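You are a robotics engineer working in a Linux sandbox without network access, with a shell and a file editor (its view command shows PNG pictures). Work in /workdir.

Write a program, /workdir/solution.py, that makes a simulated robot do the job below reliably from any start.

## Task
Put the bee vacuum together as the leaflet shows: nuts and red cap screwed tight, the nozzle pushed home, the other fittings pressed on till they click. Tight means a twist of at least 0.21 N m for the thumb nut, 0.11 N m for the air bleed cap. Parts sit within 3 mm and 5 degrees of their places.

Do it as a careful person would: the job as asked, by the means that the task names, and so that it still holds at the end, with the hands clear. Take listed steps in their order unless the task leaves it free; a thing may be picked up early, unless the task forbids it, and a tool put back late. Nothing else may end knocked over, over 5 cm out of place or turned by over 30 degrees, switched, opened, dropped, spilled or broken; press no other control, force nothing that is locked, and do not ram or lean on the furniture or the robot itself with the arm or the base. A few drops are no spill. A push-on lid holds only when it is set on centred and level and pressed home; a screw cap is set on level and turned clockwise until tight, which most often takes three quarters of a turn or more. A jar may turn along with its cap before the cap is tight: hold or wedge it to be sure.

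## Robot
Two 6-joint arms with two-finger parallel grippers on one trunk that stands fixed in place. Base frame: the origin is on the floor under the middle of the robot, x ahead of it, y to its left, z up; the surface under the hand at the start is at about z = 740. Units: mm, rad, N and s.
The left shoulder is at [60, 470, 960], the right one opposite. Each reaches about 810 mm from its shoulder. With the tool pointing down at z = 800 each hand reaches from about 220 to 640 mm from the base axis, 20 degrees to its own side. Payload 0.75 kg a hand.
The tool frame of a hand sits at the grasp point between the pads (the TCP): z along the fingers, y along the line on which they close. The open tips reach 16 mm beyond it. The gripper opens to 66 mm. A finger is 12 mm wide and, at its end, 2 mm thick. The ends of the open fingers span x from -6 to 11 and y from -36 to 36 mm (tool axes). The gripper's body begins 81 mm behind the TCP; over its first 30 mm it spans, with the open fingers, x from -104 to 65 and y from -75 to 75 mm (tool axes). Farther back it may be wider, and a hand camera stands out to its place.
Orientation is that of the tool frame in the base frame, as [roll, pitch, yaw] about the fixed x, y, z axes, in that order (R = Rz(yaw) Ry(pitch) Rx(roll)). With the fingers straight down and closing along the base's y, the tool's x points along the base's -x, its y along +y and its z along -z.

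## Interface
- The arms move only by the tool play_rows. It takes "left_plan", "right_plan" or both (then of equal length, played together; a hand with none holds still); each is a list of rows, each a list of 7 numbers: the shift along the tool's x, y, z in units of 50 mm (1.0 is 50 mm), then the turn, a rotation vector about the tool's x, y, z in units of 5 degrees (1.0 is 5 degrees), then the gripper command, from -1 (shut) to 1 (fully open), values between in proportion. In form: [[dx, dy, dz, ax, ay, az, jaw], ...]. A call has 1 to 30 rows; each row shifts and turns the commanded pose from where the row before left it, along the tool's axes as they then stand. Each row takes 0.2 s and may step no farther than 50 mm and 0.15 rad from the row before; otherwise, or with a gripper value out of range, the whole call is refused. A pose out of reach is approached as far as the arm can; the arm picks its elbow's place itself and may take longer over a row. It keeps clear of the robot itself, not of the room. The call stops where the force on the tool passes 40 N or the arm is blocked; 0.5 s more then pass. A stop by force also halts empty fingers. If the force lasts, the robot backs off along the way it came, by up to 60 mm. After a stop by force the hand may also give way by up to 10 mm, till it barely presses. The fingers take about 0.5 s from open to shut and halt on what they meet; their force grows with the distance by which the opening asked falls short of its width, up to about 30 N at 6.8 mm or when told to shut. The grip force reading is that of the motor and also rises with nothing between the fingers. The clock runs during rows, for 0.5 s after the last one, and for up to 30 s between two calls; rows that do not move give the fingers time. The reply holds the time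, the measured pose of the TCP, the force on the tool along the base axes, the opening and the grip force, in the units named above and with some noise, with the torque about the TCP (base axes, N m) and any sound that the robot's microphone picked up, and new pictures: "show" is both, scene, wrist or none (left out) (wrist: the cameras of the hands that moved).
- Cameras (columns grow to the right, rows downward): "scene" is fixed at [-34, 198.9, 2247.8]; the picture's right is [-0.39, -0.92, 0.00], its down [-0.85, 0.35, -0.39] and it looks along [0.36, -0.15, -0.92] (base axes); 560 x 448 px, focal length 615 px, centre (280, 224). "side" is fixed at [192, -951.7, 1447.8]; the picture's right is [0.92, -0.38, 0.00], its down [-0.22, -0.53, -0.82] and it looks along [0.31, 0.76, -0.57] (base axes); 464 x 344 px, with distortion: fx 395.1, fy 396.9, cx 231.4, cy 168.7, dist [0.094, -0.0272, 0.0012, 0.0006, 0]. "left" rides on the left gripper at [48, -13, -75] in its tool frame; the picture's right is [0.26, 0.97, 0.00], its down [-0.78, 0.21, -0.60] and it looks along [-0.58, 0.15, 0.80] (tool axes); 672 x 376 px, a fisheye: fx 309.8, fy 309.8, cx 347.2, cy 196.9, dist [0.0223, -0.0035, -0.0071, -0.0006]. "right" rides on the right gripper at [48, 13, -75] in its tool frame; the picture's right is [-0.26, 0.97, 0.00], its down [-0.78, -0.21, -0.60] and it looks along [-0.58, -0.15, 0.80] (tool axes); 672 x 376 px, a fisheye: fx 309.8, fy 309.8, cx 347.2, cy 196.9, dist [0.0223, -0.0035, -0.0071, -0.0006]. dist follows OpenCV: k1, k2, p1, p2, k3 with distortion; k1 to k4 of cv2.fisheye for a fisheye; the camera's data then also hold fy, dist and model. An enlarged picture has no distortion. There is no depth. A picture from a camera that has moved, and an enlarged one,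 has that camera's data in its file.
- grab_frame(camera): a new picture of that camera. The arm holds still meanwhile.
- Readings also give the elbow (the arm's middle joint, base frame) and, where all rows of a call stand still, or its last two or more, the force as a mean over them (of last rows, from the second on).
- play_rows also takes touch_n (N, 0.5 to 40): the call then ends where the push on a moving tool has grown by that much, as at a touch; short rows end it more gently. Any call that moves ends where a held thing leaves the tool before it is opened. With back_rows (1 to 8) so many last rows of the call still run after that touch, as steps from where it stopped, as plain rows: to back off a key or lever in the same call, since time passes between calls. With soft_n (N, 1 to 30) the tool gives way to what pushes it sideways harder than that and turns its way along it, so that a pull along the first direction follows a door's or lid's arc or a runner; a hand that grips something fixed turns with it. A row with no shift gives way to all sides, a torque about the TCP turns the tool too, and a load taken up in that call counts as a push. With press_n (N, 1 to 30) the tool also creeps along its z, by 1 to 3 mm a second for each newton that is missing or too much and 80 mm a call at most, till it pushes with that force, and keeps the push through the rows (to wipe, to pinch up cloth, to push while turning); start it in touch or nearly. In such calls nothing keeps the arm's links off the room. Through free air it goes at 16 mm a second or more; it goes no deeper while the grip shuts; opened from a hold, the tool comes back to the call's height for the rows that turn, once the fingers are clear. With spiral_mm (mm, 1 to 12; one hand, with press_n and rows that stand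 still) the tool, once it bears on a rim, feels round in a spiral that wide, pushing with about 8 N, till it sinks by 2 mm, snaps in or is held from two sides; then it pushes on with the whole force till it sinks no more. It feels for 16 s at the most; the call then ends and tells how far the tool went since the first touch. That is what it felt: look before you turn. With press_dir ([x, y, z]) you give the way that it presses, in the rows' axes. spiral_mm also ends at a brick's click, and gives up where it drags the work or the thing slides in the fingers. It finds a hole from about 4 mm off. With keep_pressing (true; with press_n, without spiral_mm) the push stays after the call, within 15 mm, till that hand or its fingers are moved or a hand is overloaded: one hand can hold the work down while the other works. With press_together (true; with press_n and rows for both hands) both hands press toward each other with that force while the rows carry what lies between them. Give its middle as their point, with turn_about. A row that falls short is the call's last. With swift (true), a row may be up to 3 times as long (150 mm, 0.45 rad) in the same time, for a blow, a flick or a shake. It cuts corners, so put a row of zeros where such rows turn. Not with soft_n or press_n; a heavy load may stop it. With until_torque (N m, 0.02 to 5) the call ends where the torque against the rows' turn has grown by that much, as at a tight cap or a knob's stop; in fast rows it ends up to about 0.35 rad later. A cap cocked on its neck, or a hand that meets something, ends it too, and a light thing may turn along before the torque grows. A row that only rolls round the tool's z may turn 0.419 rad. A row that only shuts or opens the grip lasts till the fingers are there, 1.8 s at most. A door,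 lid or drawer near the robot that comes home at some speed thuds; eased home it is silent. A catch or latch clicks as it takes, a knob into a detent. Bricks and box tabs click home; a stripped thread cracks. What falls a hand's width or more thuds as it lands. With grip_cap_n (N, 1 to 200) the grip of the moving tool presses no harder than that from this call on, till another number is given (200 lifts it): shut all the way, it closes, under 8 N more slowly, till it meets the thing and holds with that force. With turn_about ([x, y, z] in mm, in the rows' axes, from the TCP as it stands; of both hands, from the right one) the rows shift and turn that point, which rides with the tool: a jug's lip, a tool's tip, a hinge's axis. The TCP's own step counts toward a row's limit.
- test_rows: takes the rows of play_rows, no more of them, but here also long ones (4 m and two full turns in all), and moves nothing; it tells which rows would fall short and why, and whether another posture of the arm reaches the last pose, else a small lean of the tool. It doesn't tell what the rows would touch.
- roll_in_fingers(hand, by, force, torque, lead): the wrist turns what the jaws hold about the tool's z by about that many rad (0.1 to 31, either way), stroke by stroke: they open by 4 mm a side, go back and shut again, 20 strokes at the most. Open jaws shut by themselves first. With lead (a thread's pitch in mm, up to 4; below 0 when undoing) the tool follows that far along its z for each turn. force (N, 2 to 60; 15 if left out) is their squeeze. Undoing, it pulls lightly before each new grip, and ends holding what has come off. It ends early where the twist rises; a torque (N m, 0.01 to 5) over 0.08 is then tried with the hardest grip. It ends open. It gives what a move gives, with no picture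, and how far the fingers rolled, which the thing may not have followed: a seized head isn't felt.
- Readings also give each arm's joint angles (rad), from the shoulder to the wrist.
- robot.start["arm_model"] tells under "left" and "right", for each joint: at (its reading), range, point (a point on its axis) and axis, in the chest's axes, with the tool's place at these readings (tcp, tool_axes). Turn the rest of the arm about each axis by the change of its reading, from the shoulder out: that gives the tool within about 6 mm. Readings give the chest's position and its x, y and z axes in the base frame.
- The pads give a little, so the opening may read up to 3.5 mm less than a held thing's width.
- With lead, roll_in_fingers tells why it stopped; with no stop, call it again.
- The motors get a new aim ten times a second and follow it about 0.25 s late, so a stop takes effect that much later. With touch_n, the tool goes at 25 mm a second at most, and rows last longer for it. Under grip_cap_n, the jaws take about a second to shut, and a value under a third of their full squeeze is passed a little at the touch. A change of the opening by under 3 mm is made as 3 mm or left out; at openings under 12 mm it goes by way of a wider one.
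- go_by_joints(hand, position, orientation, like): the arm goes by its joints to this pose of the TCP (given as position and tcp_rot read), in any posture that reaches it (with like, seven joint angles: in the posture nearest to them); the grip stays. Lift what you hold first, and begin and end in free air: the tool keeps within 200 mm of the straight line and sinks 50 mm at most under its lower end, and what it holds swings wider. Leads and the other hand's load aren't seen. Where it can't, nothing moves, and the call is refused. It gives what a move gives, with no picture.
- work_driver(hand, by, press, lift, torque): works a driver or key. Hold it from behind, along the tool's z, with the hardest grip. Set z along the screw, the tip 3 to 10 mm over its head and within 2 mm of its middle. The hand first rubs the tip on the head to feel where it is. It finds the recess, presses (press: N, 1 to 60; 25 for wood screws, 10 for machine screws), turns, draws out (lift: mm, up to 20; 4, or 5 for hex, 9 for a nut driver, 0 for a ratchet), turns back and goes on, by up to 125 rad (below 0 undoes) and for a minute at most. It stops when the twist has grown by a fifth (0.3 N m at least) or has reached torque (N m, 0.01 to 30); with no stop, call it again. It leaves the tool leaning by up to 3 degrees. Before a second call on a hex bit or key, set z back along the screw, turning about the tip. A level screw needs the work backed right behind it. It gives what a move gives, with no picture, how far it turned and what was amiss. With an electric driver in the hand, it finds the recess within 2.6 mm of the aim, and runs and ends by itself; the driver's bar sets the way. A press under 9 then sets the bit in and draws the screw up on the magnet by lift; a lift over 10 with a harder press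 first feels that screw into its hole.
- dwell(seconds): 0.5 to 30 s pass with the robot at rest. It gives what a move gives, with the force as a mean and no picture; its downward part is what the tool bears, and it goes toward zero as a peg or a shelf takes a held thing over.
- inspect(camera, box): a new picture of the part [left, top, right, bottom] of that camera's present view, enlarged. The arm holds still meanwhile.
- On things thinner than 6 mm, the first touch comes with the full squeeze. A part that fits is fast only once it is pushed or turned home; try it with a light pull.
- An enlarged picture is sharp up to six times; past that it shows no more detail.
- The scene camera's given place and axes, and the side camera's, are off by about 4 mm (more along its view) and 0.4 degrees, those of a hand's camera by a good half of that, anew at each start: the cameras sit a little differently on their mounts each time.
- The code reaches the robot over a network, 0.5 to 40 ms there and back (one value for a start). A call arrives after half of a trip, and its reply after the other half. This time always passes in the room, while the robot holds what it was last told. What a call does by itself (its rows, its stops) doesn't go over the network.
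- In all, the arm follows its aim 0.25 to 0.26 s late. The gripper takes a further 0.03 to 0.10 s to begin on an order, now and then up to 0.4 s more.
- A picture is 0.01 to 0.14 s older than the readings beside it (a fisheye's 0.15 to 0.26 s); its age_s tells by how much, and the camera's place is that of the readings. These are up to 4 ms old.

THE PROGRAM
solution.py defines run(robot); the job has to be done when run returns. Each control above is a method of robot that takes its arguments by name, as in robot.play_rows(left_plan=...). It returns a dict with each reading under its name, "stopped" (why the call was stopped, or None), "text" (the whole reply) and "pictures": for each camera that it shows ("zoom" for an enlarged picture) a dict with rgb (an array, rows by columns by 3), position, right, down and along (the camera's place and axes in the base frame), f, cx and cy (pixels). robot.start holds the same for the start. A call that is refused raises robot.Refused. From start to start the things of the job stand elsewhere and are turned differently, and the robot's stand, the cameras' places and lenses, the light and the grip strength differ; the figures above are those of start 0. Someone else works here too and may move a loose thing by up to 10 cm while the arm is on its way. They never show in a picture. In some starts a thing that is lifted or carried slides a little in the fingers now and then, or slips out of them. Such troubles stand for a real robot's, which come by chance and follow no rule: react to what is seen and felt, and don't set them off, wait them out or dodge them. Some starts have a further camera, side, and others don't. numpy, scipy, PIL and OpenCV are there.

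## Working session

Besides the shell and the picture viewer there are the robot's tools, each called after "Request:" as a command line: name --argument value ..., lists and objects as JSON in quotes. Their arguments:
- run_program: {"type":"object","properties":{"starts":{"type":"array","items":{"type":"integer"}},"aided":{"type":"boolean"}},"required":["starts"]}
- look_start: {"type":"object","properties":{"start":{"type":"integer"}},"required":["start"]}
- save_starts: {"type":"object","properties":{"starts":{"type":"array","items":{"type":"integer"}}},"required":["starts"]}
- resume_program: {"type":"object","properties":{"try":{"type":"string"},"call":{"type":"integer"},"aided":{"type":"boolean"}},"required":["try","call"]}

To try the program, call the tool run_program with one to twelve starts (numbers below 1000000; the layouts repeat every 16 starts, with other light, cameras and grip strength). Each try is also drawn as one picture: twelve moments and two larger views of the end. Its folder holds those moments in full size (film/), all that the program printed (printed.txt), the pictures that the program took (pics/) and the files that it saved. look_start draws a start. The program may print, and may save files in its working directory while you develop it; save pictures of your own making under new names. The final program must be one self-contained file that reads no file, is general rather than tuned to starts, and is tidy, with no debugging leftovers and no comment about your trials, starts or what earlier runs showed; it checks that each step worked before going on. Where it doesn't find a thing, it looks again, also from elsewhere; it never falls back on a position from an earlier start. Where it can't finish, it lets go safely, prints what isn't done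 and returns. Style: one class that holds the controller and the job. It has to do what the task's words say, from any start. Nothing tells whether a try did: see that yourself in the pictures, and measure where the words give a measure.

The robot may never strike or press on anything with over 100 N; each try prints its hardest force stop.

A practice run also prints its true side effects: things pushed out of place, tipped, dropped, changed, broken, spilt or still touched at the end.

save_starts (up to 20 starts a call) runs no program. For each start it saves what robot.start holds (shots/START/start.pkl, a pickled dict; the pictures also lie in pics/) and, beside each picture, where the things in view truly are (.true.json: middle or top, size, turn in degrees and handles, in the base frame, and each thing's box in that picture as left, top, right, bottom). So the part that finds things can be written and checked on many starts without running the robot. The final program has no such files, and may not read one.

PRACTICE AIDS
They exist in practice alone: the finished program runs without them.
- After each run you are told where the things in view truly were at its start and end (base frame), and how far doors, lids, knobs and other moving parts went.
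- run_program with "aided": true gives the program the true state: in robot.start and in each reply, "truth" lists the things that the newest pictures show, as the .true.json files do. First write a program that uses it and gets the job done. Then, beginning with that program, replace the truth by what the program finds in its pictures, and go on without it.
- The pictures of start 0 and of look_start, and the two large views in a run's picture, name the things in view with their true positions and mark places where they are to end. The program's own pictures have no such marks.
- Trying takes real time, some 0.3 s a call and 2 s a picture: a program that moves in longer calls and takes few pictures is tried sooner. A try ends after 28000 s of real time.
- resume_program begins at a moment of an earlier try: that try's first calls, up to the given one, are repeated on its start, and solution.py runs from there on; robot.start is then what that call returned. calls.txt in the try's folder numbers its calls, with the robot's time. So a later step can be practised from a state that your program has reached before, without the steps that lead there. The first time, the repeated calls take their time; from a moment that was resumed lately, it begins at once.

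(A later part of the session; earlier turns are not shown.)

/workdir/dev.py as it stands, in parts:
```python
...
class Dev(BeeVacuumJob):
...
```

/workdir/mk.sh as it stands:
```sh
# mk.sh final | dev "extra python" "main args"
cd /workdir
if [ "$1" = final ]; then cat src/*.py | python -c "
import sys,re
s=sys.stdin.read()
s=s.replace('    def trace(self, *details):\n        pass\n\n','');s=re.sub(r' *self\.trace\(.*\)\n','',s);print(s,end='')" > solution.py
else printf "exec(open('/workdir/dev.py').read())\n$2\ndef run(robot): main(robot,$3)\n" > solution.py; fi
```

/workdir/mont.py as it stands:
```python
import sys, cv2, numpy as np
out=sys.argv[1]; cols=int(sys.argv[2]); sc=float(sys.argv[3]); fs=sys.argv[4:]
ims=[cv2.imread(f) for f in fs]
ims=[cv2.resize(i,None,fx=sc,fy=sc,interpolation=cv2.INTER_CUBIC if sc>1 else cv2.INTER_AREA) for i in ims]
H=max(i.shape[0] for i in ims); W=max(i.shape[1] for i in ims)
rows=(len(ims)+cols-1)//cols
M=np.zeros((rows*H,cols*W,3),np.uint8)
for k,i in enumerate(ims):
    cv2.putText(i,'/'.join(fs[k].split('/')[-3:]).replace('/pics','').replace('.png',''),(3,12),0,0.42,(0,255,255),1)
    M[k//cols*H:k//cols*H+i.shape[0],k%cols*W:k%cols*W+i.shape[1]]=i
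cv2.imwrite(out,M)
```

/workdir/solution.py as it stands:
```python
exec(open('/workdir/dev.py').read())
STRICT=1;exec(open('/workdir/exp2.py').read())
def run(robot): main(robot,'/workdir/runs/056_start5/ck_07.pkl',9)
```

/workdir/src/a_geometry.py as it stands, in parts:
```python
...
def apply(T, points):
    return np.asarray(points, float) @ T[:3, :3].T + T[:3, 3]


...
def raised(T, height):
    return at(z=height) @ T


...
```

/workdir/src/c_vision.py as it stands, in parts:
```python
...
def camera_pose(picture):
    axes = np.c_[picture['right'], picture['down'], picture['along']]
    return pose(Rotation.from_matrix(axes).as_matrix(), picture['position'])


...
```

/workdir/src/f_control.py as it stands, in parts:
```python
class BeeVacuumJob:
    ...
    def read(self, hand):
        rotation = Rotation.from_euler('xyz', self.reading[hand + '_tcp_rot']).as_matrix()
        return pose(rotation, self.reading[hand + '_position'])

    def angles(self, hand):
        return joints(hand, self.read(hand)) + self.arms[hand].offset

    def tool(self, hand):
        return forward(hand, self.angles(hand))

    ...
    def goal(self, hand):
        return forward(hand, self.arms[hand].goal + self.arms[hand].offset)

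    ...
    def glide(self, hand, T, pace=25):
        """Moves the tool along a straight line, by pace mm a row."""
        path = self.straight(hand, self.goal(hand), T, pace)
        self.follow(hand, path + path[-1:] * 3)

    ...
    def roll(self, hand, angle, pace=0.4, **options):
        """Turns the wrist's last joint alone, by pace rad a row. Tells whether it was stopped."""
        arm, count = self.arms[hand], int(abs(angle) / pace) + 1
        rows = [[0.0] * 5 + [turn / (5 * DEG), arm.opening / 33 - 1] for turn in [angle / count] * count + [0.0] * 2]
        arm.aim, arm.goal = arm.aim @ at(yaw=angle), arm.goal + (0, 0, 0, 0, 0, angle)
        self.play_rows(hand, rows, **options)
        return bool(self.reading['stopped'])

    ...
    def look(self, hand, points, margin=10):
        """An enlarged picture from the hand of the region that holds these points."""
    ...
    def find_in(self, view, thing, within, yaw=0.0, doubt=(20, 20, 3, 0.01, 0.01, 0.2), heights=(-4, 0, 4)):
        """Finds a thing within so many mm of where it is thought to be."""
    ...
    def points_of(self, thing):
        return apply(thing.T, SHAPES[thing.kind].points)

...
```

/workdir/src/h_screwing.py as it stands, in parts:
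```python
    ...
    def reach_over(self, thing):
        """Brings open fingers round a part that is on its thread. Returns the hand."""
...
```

Request:
resume_program --try "056_start5" --call 251 --aided true

```text
start 5: the program ran to its end; ended at 845 s after 282 calls; force stops 0; side effects: none; picture: runs/062_start5/film.png
truly, at the start (base frame, mm): vacuum can middle [441.0, 139.0, 808.0], turned -89.0 degrees; mesh catch cage middle [489.0, 317.0, 790.0], turned -89.0 degrees; seal ring middle [326.0, 364.0, 744.0], turned -3.0 degrees; vacuum top plate middle [404.0, -108.0, 753.0], turned 6.0 degrees; fan filter middle [395.0, 588.0, 749.0], turned -158.0 degrees; suction nozzle middle [400.0, -284.0, 765.0], turned -90.0 degrees; catch cage top middle [638.0, 438.0, 751.0], turned -59.0 degrees; thumb nut middle [440.0, 513.0, 748.0], turned 3.0 degrees; thumb nut middle [615.0, 224.0, 748.0], turned 99.0 degrees; thumb nut middle [242.0, 170.0, 748.0], turned -84.0 degrees; air bleed cap middle [531.0, 672.0, 748.0], turned -39.0 degrees; fan motor middle [638.0, 118.0, 777.0], turned 76.0 degrees; exhaust muffler middle [427.0, -416.0, 753.0], turned 130.0 degrees; battery pack middle [573.0, -90.0, 765.0], turned 178.0 degrees; inlet elbow middle [557.0, -377.0, 761.0], turned 55.0 degrees
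truly, at the end (base frame, mm): vacuum can middle [375.0, 159.0, 808.0], turned -75.0 degrees; mesh catch cage middle [361.0, 157.0, 796.0], turned -82.0 degrees; seal ring middle [363.0, 157.0, 859.0], turned -1.0 degrees; vacuum top plate middle [375.0, 159.0, 876.0], turned -75.0 degrees; fan filter middle [395.0, 588.0, 749.0], turned -158.0 degrees; suction nozzle middle [400.0, -284.0, 765.0], turned -90.0 degrees; catch cage top middle [361.0, 157.0, 851.0], turned -92.0 degrees; thumb nut middle [305.0, 235.0, 882.0], turned 138.0 degrees; thumb nut middle [354.0, 58.0, 879.0], turned -175.0 degrees; thumb nut middle [456.0, 181.0, 880.0], turned -169.0 degrees; air bleed cap middle [531.0, 672.0, 748.0], turned -39.0 degrees; fan motor middle [638.0, 118.0, 777.0], turned 76.0 degrees; exhaust muffler middle [427.0, -416.0, 753.0], turned 130.0 degrees; battery pack middle [573.0, -90.0, 765.0], turned 178.0 degrees; inlet elbow middle [557.0, -377.0, 761.0], turned 55.0 degrees; honeycomb pack middle [350.0, -810.0, 753.0], turned -86.0 degrees
 F [-2. -0.  1.] tw 0.0 clk 611.3
   grip4  can [374.8 167.  740. ] yaw -77.0 tilt 0 nut [321.0, 248.0, 882.0] 136.0 w 0.0 gf 19.7 F [ 0. -0.  0.] tw -0.01 clk 622.9
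   roll   can [374.8 167.  740. ] yaw -77.0 tilt 0 nut [321.0, 248.0, 882.0] 136.0 w 0.0 gf 20.0 F [-1.  1. -0.] tw 0.02 clk 626.7
   grip4  can [374.8 167.  740. ] yaw -77.0 tilt 0 nut [321.0, 248.0, 882.0] 136.0 w 0.0 gf 1.6 F [ 2. -1. -0.] tw 0.02 clk 639.6
   roll   can [374.8 167.  740. ] yaw -77.0 tilt 0 nut [321.0, 248.0, 882.0] 136.0 w 0.0 gf 1.9 F [ 1. -1. -1.] tw 0.0 clk 643.4
   grip4  can [374.8 167.  740. ] yaw -77.0 tilt 0 nut [321.0, 248.0, 882.0] 136.0 w 0.0 gf 22.8 F [ 1. -1. -1.] tw 0.05 clk 656.4
   roll   can [374.8 167.  740. ] yaw -77.0 tilt 0 nut [321.0, 248.0, 882.0] 136.0 w 0.0 gf 23.1 F [ 1. -1. -0.] tw 0.04 clk 660.2
   TRUE on can nut [-91.1 -34.2 134. ] tilt 0 yaw -147
   TRUE on can nut [  0.2  98.6 132. ] tilt 0 yaw -94
# 9 nut 3: call 414 clock 665 cpu 8 ov34
 shift nut left to [554. 328.]
 take nut left at [619.05 222.09] tilt 12 clock 664.9
   width 27.1 grasp off [-0.62  0.18 -1.21 -0.39 -0.02 -0.31]
 take nut left at [552.4  329.11] tilt 0 clock 710.4
   width 27.1 grasp off [ 0.13  0.36  0.05  0.87 -0.59 -0.08]
   grip8  can [373.9 164.7 740. ] yaw -76.0 tilt 0 nut [364.0, 68.0, 882.0] -82.0 w 26.7 gf 4.9 F [-2.  2.  2.] tw -0.04 clk 769.0
   roll   can [367.8 161.  740. ] yaw -77.0 tilt 0 nut [356.0, 64.0, 881.0] -26.0 w 26.4 gf 8.0 F [-1. -3. -0.] tw 0.03 clk 772.8
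   grip8  can [366.9 159.7 740. ] yaw -76.0 tilt 0 nut [358.0, 63.0, 881.0] 42.0 w 27.1 gf 8.6 F [-3.  4.  0.] tw 0.01 clk 783.6
   roll   can [365.  157.5 740. ] yaw -75.0 tilt 0 nut [356.0, 60.0, 881.0] 87.0 w 26.7 gf 7.7 F [-1. -1. -0.] tw 0.08 clk 787.4
   grip8  can [365.  157.5 740. ] yaw -75.0 tilt 0 nut [356.0, 60.0, 881.0] 87.0 w 27.4 gf 8.7 F [-0. -0.  3.] tw -0.03 clk 799.0
   roll   can [364.  156.5 740. ] yaw -75.0 tilt 0 nut [356.0, 59.0, 880.0] 135.0 w 27.4 gf 8.6 F [ 1. -2.  2.] tw 0.01 clk 802.8
   grip8  can [364.  156.5 740. ] yaw -75.0 tilt 0 nut [356.0, 59.0, 880.0] 135.0 w 26.4 gf 8.7 F [-0. -0.  3.] tw -0.03 clk 816.2
   roll   can [362.  155.5 740. ] yaw -75.0 tilt 0 nut [354.0, 58.0, 879.0] -175.0 w 26.4 gf 7.7 F [-0. -2. -0.] tw 0.05 clk 820.0
   TRUE on can nut [-91.5 -34.4 134. ] tilt 0 yaw -147
   TRUE on can nut [ 92.1 -32.9 131. ] tilt 0 yaw -100
   TRUE on can nut [ -0.3  97.4 132. ] tilt 0 yaw -94
The bee vacuum is put together.
end: call 533 clock 845.0 cpu 12
```

```bash
cd /workdir && cut -c1-220 runs/062_start5/printed.txt | head -40
```

```text
# 7 nut 1: call 251 clock 423 cpu 0 ov0
 take nut left at [418.97 343.45] tilt 0 clock 423.4
   width 27.1 grasp off [-0.32  0.52  0.42  1.57 -0.23 -0.71]
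   grip2  can [370.4 133.  740. ] yaw -59.0 tilt 0 nut [455.0, 183.0, 882.0] 149.0 w 27.1 gf 3.5 F [-3.  1.  1.] tw -0.01 clk 491.3
   roll   can [370.6 140.8 740. ] yaw -58.0 tilt 0 nut [454.0, 192.0, 881.0] -117.0 w 21.8 gf 3.2 F [2. 2. 0.] tw 0.02 clk 495.6
   grip2  can [370.4 141.  740. ] yaw -59.0 tilt 0 nut [455.0, 192.0, 882.0] -23.0 w 26.4 gf 3.2 F [ 2. -2.  0.] tw 0.01 clk 507.7
   roll   can [371.6 141.8 740. ] yaw -58.0 tilt 0 nut [455.0, 194.0, 881.0] 28.0 w 26.7 gf 3.8 F [ 2. -1.  0.] tw -0.01 clk 511.4
   grip2  can [371.6 141.8 740. ] yaw -58.0 tilt 0 nut [455.0, 194.0, 881.0] 28.0 w 26.1 gf 3.1 F [ 1. -1.  0.] tw -0.01 clk 524.3
  [65 play_rows] stopped in row 4 (left hand): the held thing left the tool; the commanded pose is now the measured one
   roll   can [370.8 149.3 740. ] yaw -65.0 tilt 0 nut [460.0, 192.0, 881.0] 9.0 w 14.2 gf 1.4 F [-4.  2.  2.] tw 0.02 clk 526.3
   grip2  can [370.1 152.7 740. ] yaw -62.0 tilt 0 nut [457.0, 199.0, 881.0] 13.0 w 26.4 gf 3.4 F [-3.  2.  0.] tw -0.01 clk 537.1
  [77 play_rows] stopped in row 12 (left hand): the held thing left the tool; the commanded pose is now the measured one
   roll   can [373.8 156.3 740. ] yaw -65.0 tilt 0 nut [463.0, 198.0, 880.0] -159.0 w 19.1 gf 0.7 F [ 1.  1. -0.] tw 0.0 clk 540.4
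   TRUE on can nut [ -0.1  98.5 132. ] tilt 0 yaw -94
# 8 nut 2: call 334 clock 545 cpu 3 ov17
 take nut left at [446.16 510.4 ] tilt 0 clock 545.1
   width 25.7 grasp off [ 1.15  0.13  0.59 -0.03  0.55 -0.24]
   grip4  can [372.7 158.5 740. ] yaw -66.0 tilt 0 nut [304.0, 229.0, 882.0] 160.0 w 26.7 gf 6.3 F [-0.  0.  0.] tw 0.04 clk 609.4
  [124 play_rows] stopped in row 7 (left hand): the held thing left the tool; the commanded pose is now the measured one
   roll   can [378.2 163.8 740. ] yaw -72.0 tilt 0 nut [319.0, 242.0, 882.0] 171.0 w 15.2 gf 0.1 F [-2. -0.  1.] tw 0.0 clk 611.3
   grip4  can [374.8 167.  740. ] yaw -77.0 tilt 0 nut [321.0, 248.0, 882.0] 136.0 w 0.0 gf 19.7 F [ 0. -0.  0.] tw -0.01 clk 622.9
   roll   can [374.8 167.  740. ] yaw -77.0 tilt 0 nut [321.0, 248.0, 882.0] 136.0 w 0.0 gf 20.0 F [-1.  1. -0.] tw 0.02 clk 626.7
   grip4  can [374.8 167.  740. ] yaw -77.0 tilt 0 nut [321.0, 248.0, 882.0] 136.0 w 0.0 gf 1.6 F [ 2. -1. -0.] tw 0.02 clk 639.6
   roll   can [374.8 167.  740. ] yaw -77.0 tilt 0 nut [321.0, 248.0, 882.0] 136.0 w 0.0 gf 1.9 F [ 1. -1. -1.] tw 0.0 clk 643.4
   grip4  can [374.8 167.  740. ] yaw -77.0 tilt 0 nut [321.0, 248.0, 882.0] 136.0 w 0.0 gf 22.8 F [ 1. -1. -1.] tw 0.05 clk 656.4
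   roll   can [374.8 167.  740. ] yaw -77.0 tilt 0 nut [321.0, 248.0, 882.0] 136.0 w 0.0 gf 23.1 F [ 1. -1. -0.] tw 0.04 clk 660.2
   TRUE on can nut [-91.1 -34.2 134. ] tilt 0 yaw -147
   TRUE on can nut [  0.2  98.6 132. ] tilt 0 yaw -94
# 9 nut 3: call 414 clock 665 cpu 8 ov34
 shift nut left to [554. 328.]
 take nut left at [619.05 222.09] tilt 12 clock 664.9
   width 27.1 grasp off [-0.62  0.18 -1.21 -0.39 -0.02 -0.31]
 take nut left at [552.4  329.11] tilt 0 clock 710.4
   width 27.1 grasp off [ 0.13  0.36  0.05  0.87 -0.59 -0.08]
   grip8  can [373.9 164.7 740. ] yaw -76.0 tilt 0 nut [364.0, 68.0, 882.0] -82.0 w 26.7 gf 4.9 F [-2.  2.  2.] tw -0.04 clk 769.0
   roll   can [367.8 161.  740. ] yaw -77.0 tilt 0 nut [356.0, 64.0, 881.0] -26.0 w 26.4 gf 8.0 F [-1. -3. -0.] tw 0.03 clk 772.8
   grip8  can [366.9 159.7 740. ] yaw -76.0 tilt 0 nut [358.0, 63.0, 881.0] 42.0 w 27.1 gf 8.6 F [-3.  4.  0.] tw 0.01 clk 783.6
   roll   can [365.  157.5 740. ] yaw -75.0 tilt 0 nut [356.0, 60.0, 881.0] 87.0 w 26.7 gf 7.7 F [-1. -1. -0.] tw 0.08 clk 787.4
   grip8  can [365.  157.5 740. ] yaw -75.0 tilt 0 nut [356.0, 60.0, 881.0] 87.0 w 27.4 gf 8.7 F [-0. -0.  3.] tw -0.03 clk 799.0
   roll   can [364.  156.5 740. ] yaw -75.0 tilt 0 nut [356.0, 59.0, 880.0] 135.0 w 27.4 gf 8.6 F [ 1. -2.  2.] tw 0.01 clk 802.8
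```

```bash
cd /workdir && cut -c1-200 runs/061_start5/printed.txt | head -40; tail -5 runs/062_start5/calls.txt | cut -c1-300
```

```text
   back    q5 -2.8 tcp [365.3   2.  897. ] nut [363.3   2.6 883.1] in tool [-1.   1.9 14. ] lean 0.6 F [-1.  2. -0.] tw 0.04
   grip    q5 -2.8 tcp [361.7   2.8 893.8] nut [363.    2.6 882.6] in tool [ 0.4 -1.2 11.3] lean 0.3 F [-1.  2.  0.] tw -0.02
   roll    q5 -1.4 tcp [359.9   3.7 893.4] nut [360.6   3.6 882.4] in tool [-0.7 -0.4 11. ] lean 0.2 F [-3.  4.  2.] tw 0.08
   roll    q5 -0.0 tcp [361.5   5.5 893.3] nut [362.2   5.9 881.9] in tool [-0.2  0.8 11.4] lean 1.2 F [-3.  5.  1.] tw 0.04
   roll    q5  1.4 tcp [363.8   5.3 893.2] nut [364.6   5.8 881.9] in tool [ 0.9  0.2 11.3] lean 0.7 F [0. 2. 0.] tw 0.06
   roll    q5  2.7 tcp [361.5   2.5 892.9] nut [362.6   2.7 881.5] in tool [ 0.8 -0.8 11.3] lean 0.4 F [-0. -1. -0.] tw 0.06
   open    q5  2.7 tcp [361.1   3.  893.4] nut [362.9   2.3 881.7] in tool [ 1.9 -0.4 11.7] lean 0.5 F [-1.  2. -1.] tw 0.01
   back    q5 -2.7 tcp [361.3   2.4 893.4] nut [361.7   0.8 882.5] in tool [ 1.6 -0.1 10.8] lean 1.1 F [-0. -0.  1.] tw 0.02
   grip    q5 -2.8 tcp [361.2   0.8 893.1] nut [362.    1.5 881.3] in tool [-0.5 -1.  11.8] lean 0.5 F [-2.  3.  1.] tw 0.01
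   roll    q5 -1.4 tcp [359.6   0.8 892.3] nut [361.    1.4 881. ] in tool [-1.6 -0.1 11.3] lean 0.5 F [-3.  5.  3.] tw 0.08
   roll    q5 -0.0 tcp [361.9   3.7 892.1] nut [363.1   3.4 880.8] in tool [-1.1  0.8 11.3] lean 1.0 F [-4.  9.  1.] tw 0.06
   roll    q5  1.4 tcp [365.3   4.  892. ] nut [365.9   3.6 880.9] in tool [ 0.1  0.7 11.1] lean 0.7 F [1. 2. 2.] tw 0.03
   roll    q5  2.7 tcp [359.3  -0.6 891.8] nut [359.8  -0.5 880.6] in tool [ 0.4 -0.3 11.1] lean 0.1 F [-1.  1. -0.] tw 0.13
   open    q5  2.7 tcp [359.3  -0.4 892.2] nut [359.8  -0.4 880.7] in tool [ 0.5 -0.3 11.4] lean 0.3 F [-2.  4. -0.] tw 0.0
   back    q5 -2.8 tcp [409.6 150.8 895.2] nut [414.5 149.6 883.6] in tool [ 3.3 -3.9 11.6] lean 0.1 F [-0.  1.  1.] tw 0.01
   grip    q5 -2.7 tcp [414.  148.9 893.6] nut [415.  149.2 883.3] in tool [ 0.1 -1.  10.2] lean 0.3 F [-3.  2.  0.] tw -0.01
   roll    q5 -1.4 tcp [412.5 148.8 893.1] nut [413.8 149.2 882.7] in tool [-1.2 -0.5 10.4] lean 0.3 F [-5.  3.  1.] tw 0.05
   roll    q5  0.0 tcp [414.7 150.9 893.1] nut [415.7 150.8 882.8] in tool [-0.9  0.6 10.3] lean 0.8 F [-3.  2.  3.] tw 0.03
   roll    q5  1.4 tcp [417.7 152.4 893. ] nut [418.3 152.  882.4] in tool [-0.1  0.8 10.6] lean 0.6 F [0. 0. 0.] tw 0.03
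   roll    q5  2.7 tcp [417.6 152.2 892.8] nut [418.2 152.5 882.5] in tool [ 0.4 -0.3 10.3] lean 0.5 F [0. 0. 0.] tw 0.04
   open    q5  2.8 tcp [418.2 151.  892.4] nut [418.5 152.4 882.9] in tool [-0.2 -1.5  9.4] lean 1.0 F [ 1. -1.  1.] tw 0.01
   back    q5 -2.7 tcp [417.7 150.8 892.4] nut [417.5 151.1 882.6] in tool [-0.3  0.2  9.8] lean 0.7 F [ 0. -1.  0.] tw -0.02
   grip    q5 -2.7 tcp [416.8 149.6 892.3] nut [417.3 150.9 882.4] in tool [-1.  -0.9  9.9] lean 0.3 F [-2. -0.  0.] tw -0.01
   roll    q5 -1.4 tcp [415.3 149.4 892.2] nut [417.5 150.4 882. ] in tool [-2.3 -0.6 10.2] lean 0.3 F [-5.  3.  2.] tw 0.02
   roll    q5 -0.0 tcp [417.7 153.3 891.9] nut [419.7 152.  881.7] in tool [-2.4  0.4 10.2] lean 0.9 F [-4.  3.  3.] tw 0.02
   roll    q5  1.4 tcp [421.6 155.5 891.8] nut [421.4 154.3 881.8] in tool [-1.2  0.4 10. ] lean 0.1 F [0. 1. 0.] tw 0.15
   roll    q5  2.7 tcp [423.9 154.9 891.9] nut [421.3 156.8 881.9] in tool [-3.1 -1.   9.9] lean 0.4 F [ 2.  0. -0.] tw 0.22
   open    q5  2.8 tcp [422.3 153.3 891.8] nut [421.7 156.6 881.9] in tool [-1.8 -3.   9.8] lean 0.8 F [ 1. -0.  0.] tw -0.01
end: call 590 clock 936.1 cpu 6
529 825.2 s grab_frame
530 831.7 s play_rows
531 838.3 s play_rows
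532 839.4 s play_rows
533 845.0 s play_rows
```

```bash
cd /workdir && ls runs/061_start5/ov | head -40 | tr '\n' ' '; python mont.py /tmp/m.png 3 0.7 runs/061_start5/ov/00[9].jpg runs/061_start5/ov/01[0-4].jpg
```

```text
000.jpg 001.jpg 002.jpg 003.jpg 004.jpg 005.jpg 006.jpg 007.jpg 008.jpg 009.jpg 010.jpg 011.jpg 012.jpg 013.jpg 014.jpg 015.jpg 016.jpg 017.jpg 018.jpg 019.jpg 020.jpg 021.jpg 022.jpg 023.jpg 024.jpg 025.jpg 026.jpg 027.jpg 028.jpg 029.jpg 030.jpg 031.jpg 032.jpg 033.jpg 
```

View /tmp/m.png

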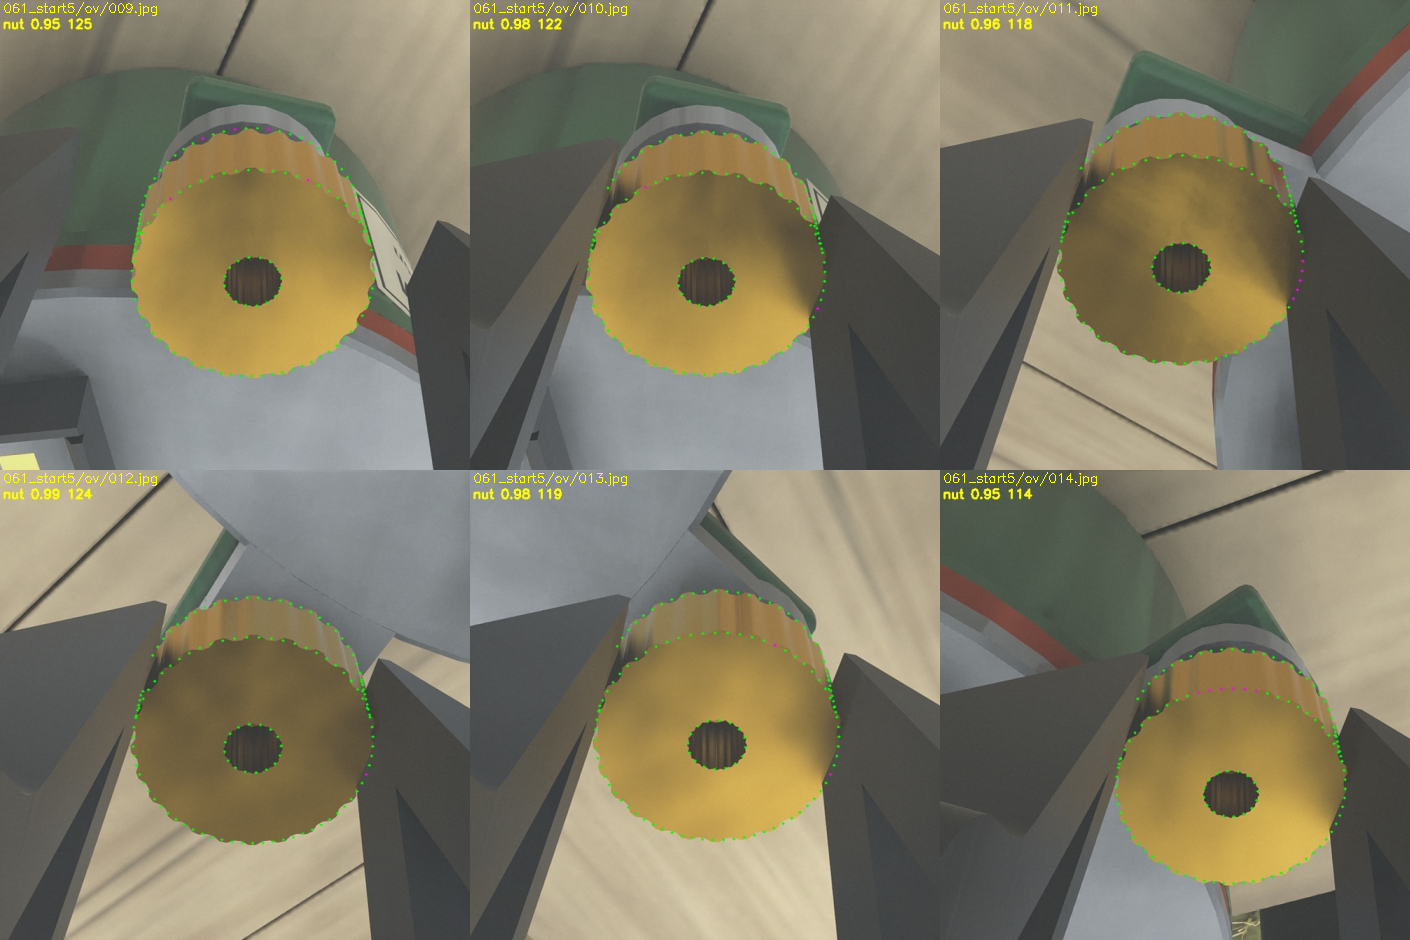

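```bash
cd /workdir && cat > exp1.py <<'EOF'
def ex(s):
    nut=[t for t in s.parts if t.kind=='nut'][0]
    h=s.reach_over(nut);s.glide(h,raised(s.goal(h),8));arm=s.arms[h]
    print('mount',gap(arm.given_mount,arm.mount),'offset',arm.offset/DEG)
    for k in range(9):
        if k: s.roll(h,STROKE/8)
        v=s.look(h,s.points_of(nut),12);f=s.find_in(v,nut,10,0,(5,5,5,.05,.05,.05))
        p=s.robot.grab_frame(camera=h);pic=p['pictures'][h]
        print('q5 %4.1f'%s.angles(h)[5],'viewtool-tool',(v.tool[:3,3]-s.tool(h)[:3,3]).round(1),'cam',(inv(s.read(h))@camera_pose(pic))[:3,3].round(1),'nut',apply(f.T,(0,0,11)).round(1),'tcp',s.tool(h)[:3,3].round(1),np.array(s.reading[h+'_joint angles'])[[0,1,3,4,5]]/DEG)
    raise SystemError
Dev.assemble=ex
EOF
bash mk.sh dev "STRICT=1;exec(open('/workdir/exp1.py').read())" "'/workdir/runs/060_start5/ck_10.pkl'"
```

```text
(no output)
```

Request:
resume_program --try "060_start5" --call 511 --aided true

```text
start 5: the program ran to its end; ended at 863 s after 33 calls; force stops 0; side effects: none; picture: runs/063_start5/film.png
truly, at the start (base frame, mm): vacuum can middle [441.0, 139.0, 808.0], turned -89.0 degrees; mesh catch cage middle [489.0, 317.0, 790.0], turned -89.0 degrees; seal ring middle [326.0, 364.0, 744.0], turned -3.0 degrees; vacuum top plate middle [404.0, -108.0, 753.0], turned 6.0 degrees; fan filter middle [395.0, 588.0, 749.0], turned -158.0 degrees; suction nozzle middle [400.0, -284.0, 765.0], turned -90.0 degrees; catch cage top middle [638.0, 438.0, 751.0], turned -59.0 degrees; thumb nut middle [440.0, 513.0, 748.0], turned 3.0 degrees; thumb nut middle [615.0, 224.0, 748.0], turned 99.0 degrees; thumb nut middle [242.0, 170.0, 748.0], turned -84.0 degrees; air bleed cap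 middle [531.0, 672.0, 748.0], turned -39.0 degrees; fan motor middle [638.0, 118.0, 777.0], turned 76.0 degrees; exhaust muffler middle [427.0, -416.0, 753.0], turned 130.0 degrees; battery pack middle [573.0, -90.0, 765.0], turned 178.0 degrees; inlet elbow middle [557.0, -377.0, 761.0], turned 55.0 degrees
truly, at the end (base frame, mm): vacuum can middle [347.0, 109.0, 808.0], turned -58.0 degrees; mesh catch cage middle [335.0, 102.0, 796.0], turned -66.0 degrees; seal ring middle [337.0, 102.0, 859.0], turned 16.0 degrees; vacuum top plate middle [348.0, 108.0, 876.0], turned -58.0 degrees; fan filter middle [395.0, 588.0, 749.0], turned -158.0 degrees; suction nozzle middle [400.0, -284.0, 765.0], turned -90.0 degrees; catch cage top middle [335.0, 102.0, 851.0], turned -75.0 degrees; thumb nut middle [258.0, 162.0, 879.0], turned 1.0 degrees; thumb nut middle [356.0, 6.0, 879.0], turned 99.0 degrees; thumb nut middle [419.0, 154.0, 879.0], turned -22.0 degrees; air bleed cap middle [531.0, 672.0, 748.0], turned -39.0 degrees; fan motor middle [638.0, 118.0, 777.0], turned 76.0 degrees; exhaust muffler middle [427.0, -416.0, 753.0], turned 130.0 degrees; battery pack middle [573.0, -90.0, 765.0], turned 178.0 degrees; inlet elbow middle [557.0, -377.0, 761.0], turned 55.0 degrees; honeycomb pack middle [350.0, -810.0, 753.0], turned -86.0 degrees
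mount [-1.49 -0.31 -2.06 -0.    0.   -0.  ] offset [ 0.1  -0.1  -0.06 -0.73 -1.5   1.12]
q5 -2.8 viewtool-tool [ 1.4 -0.7 -0.3] cam [ 48.  -13.6 -74.2] nut [426.3 150.9 883.6] tcp [424.7 151.5 904.9] [41.08 28.82 78.78 -0.52 73.51]
q5 -2.1 viewtool-tool [ 0.7 -0.7 -0.3] cam [ 47.2 -13.7 -74.3] nut [424.4 150.6 883.7] tcp [424.6 151.3 906.7] [41.08 28.71 78.5  -0.52 74.03]
q5 -1.4 viewtool-tool [ 0.2 -0.5 -0.3] cam [ 46.7 -13.3 -74.3] nut [423.2 150.7 884.1] tcp [424.7 151.2 907.3] [41.08 28.71 78.5  -0.52 74.03]
q5 -0.7 viewtool-tool [-0.1  0.1 -0.3] cam [ 46.8 -12.5 -74.3] nut [422.4 152.1 883.9] tcp [424.9 151.  907.8] [41.2  28.71 78.38 -0.4  74.03]
q5 -0.0 viewtool-tool [ 0.3  0.9 -0.3] cam [ 47.  -11.7 -74.2] nut [423.1 153.8 883.5] tcp [425.1 150.9 908.7] [41.2  28.59 78.32 -0.52 74.08]
q5  0.7 viewtool-tool [ 1.   1.4 -0.4] cam [ 47.9 -11.3 -74. ] nut [424.4 154.9 883.4] tcp [425.4 150.6 909.1] [41.2  28.59 78.32 -0.57 74.03]
q5  1.4 viewtool-tool [ 1.2  0.9 -0.5] cam [ 48.2 -12.1 -73.9] nut [425.8 154.7 884. ] tcp [426.1 150.7 909.5] [41.2  28.59 78.32 -0.69 74.03]
q5  2.0 viewtool-tool [ 1.6  0.4 -0.3] cam [ 48.5 -12.4 -74.1] nut [427.2 154.  885. ] tcp [425.6 150.9 909.9] [41.2  28.48 78.32 -0.8  74.08]
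q5  2.7 viewtool-tool [ 2.  -0.2 -0.3] cam [ 48.8 -13.  -74.1] nut [427.  151.9 883.7] tcp [425.6 150.2 910.3] [41.2  28.48 78.32 -0.69 74.03]
end: call 544 clock 863.1 cpu 2
```

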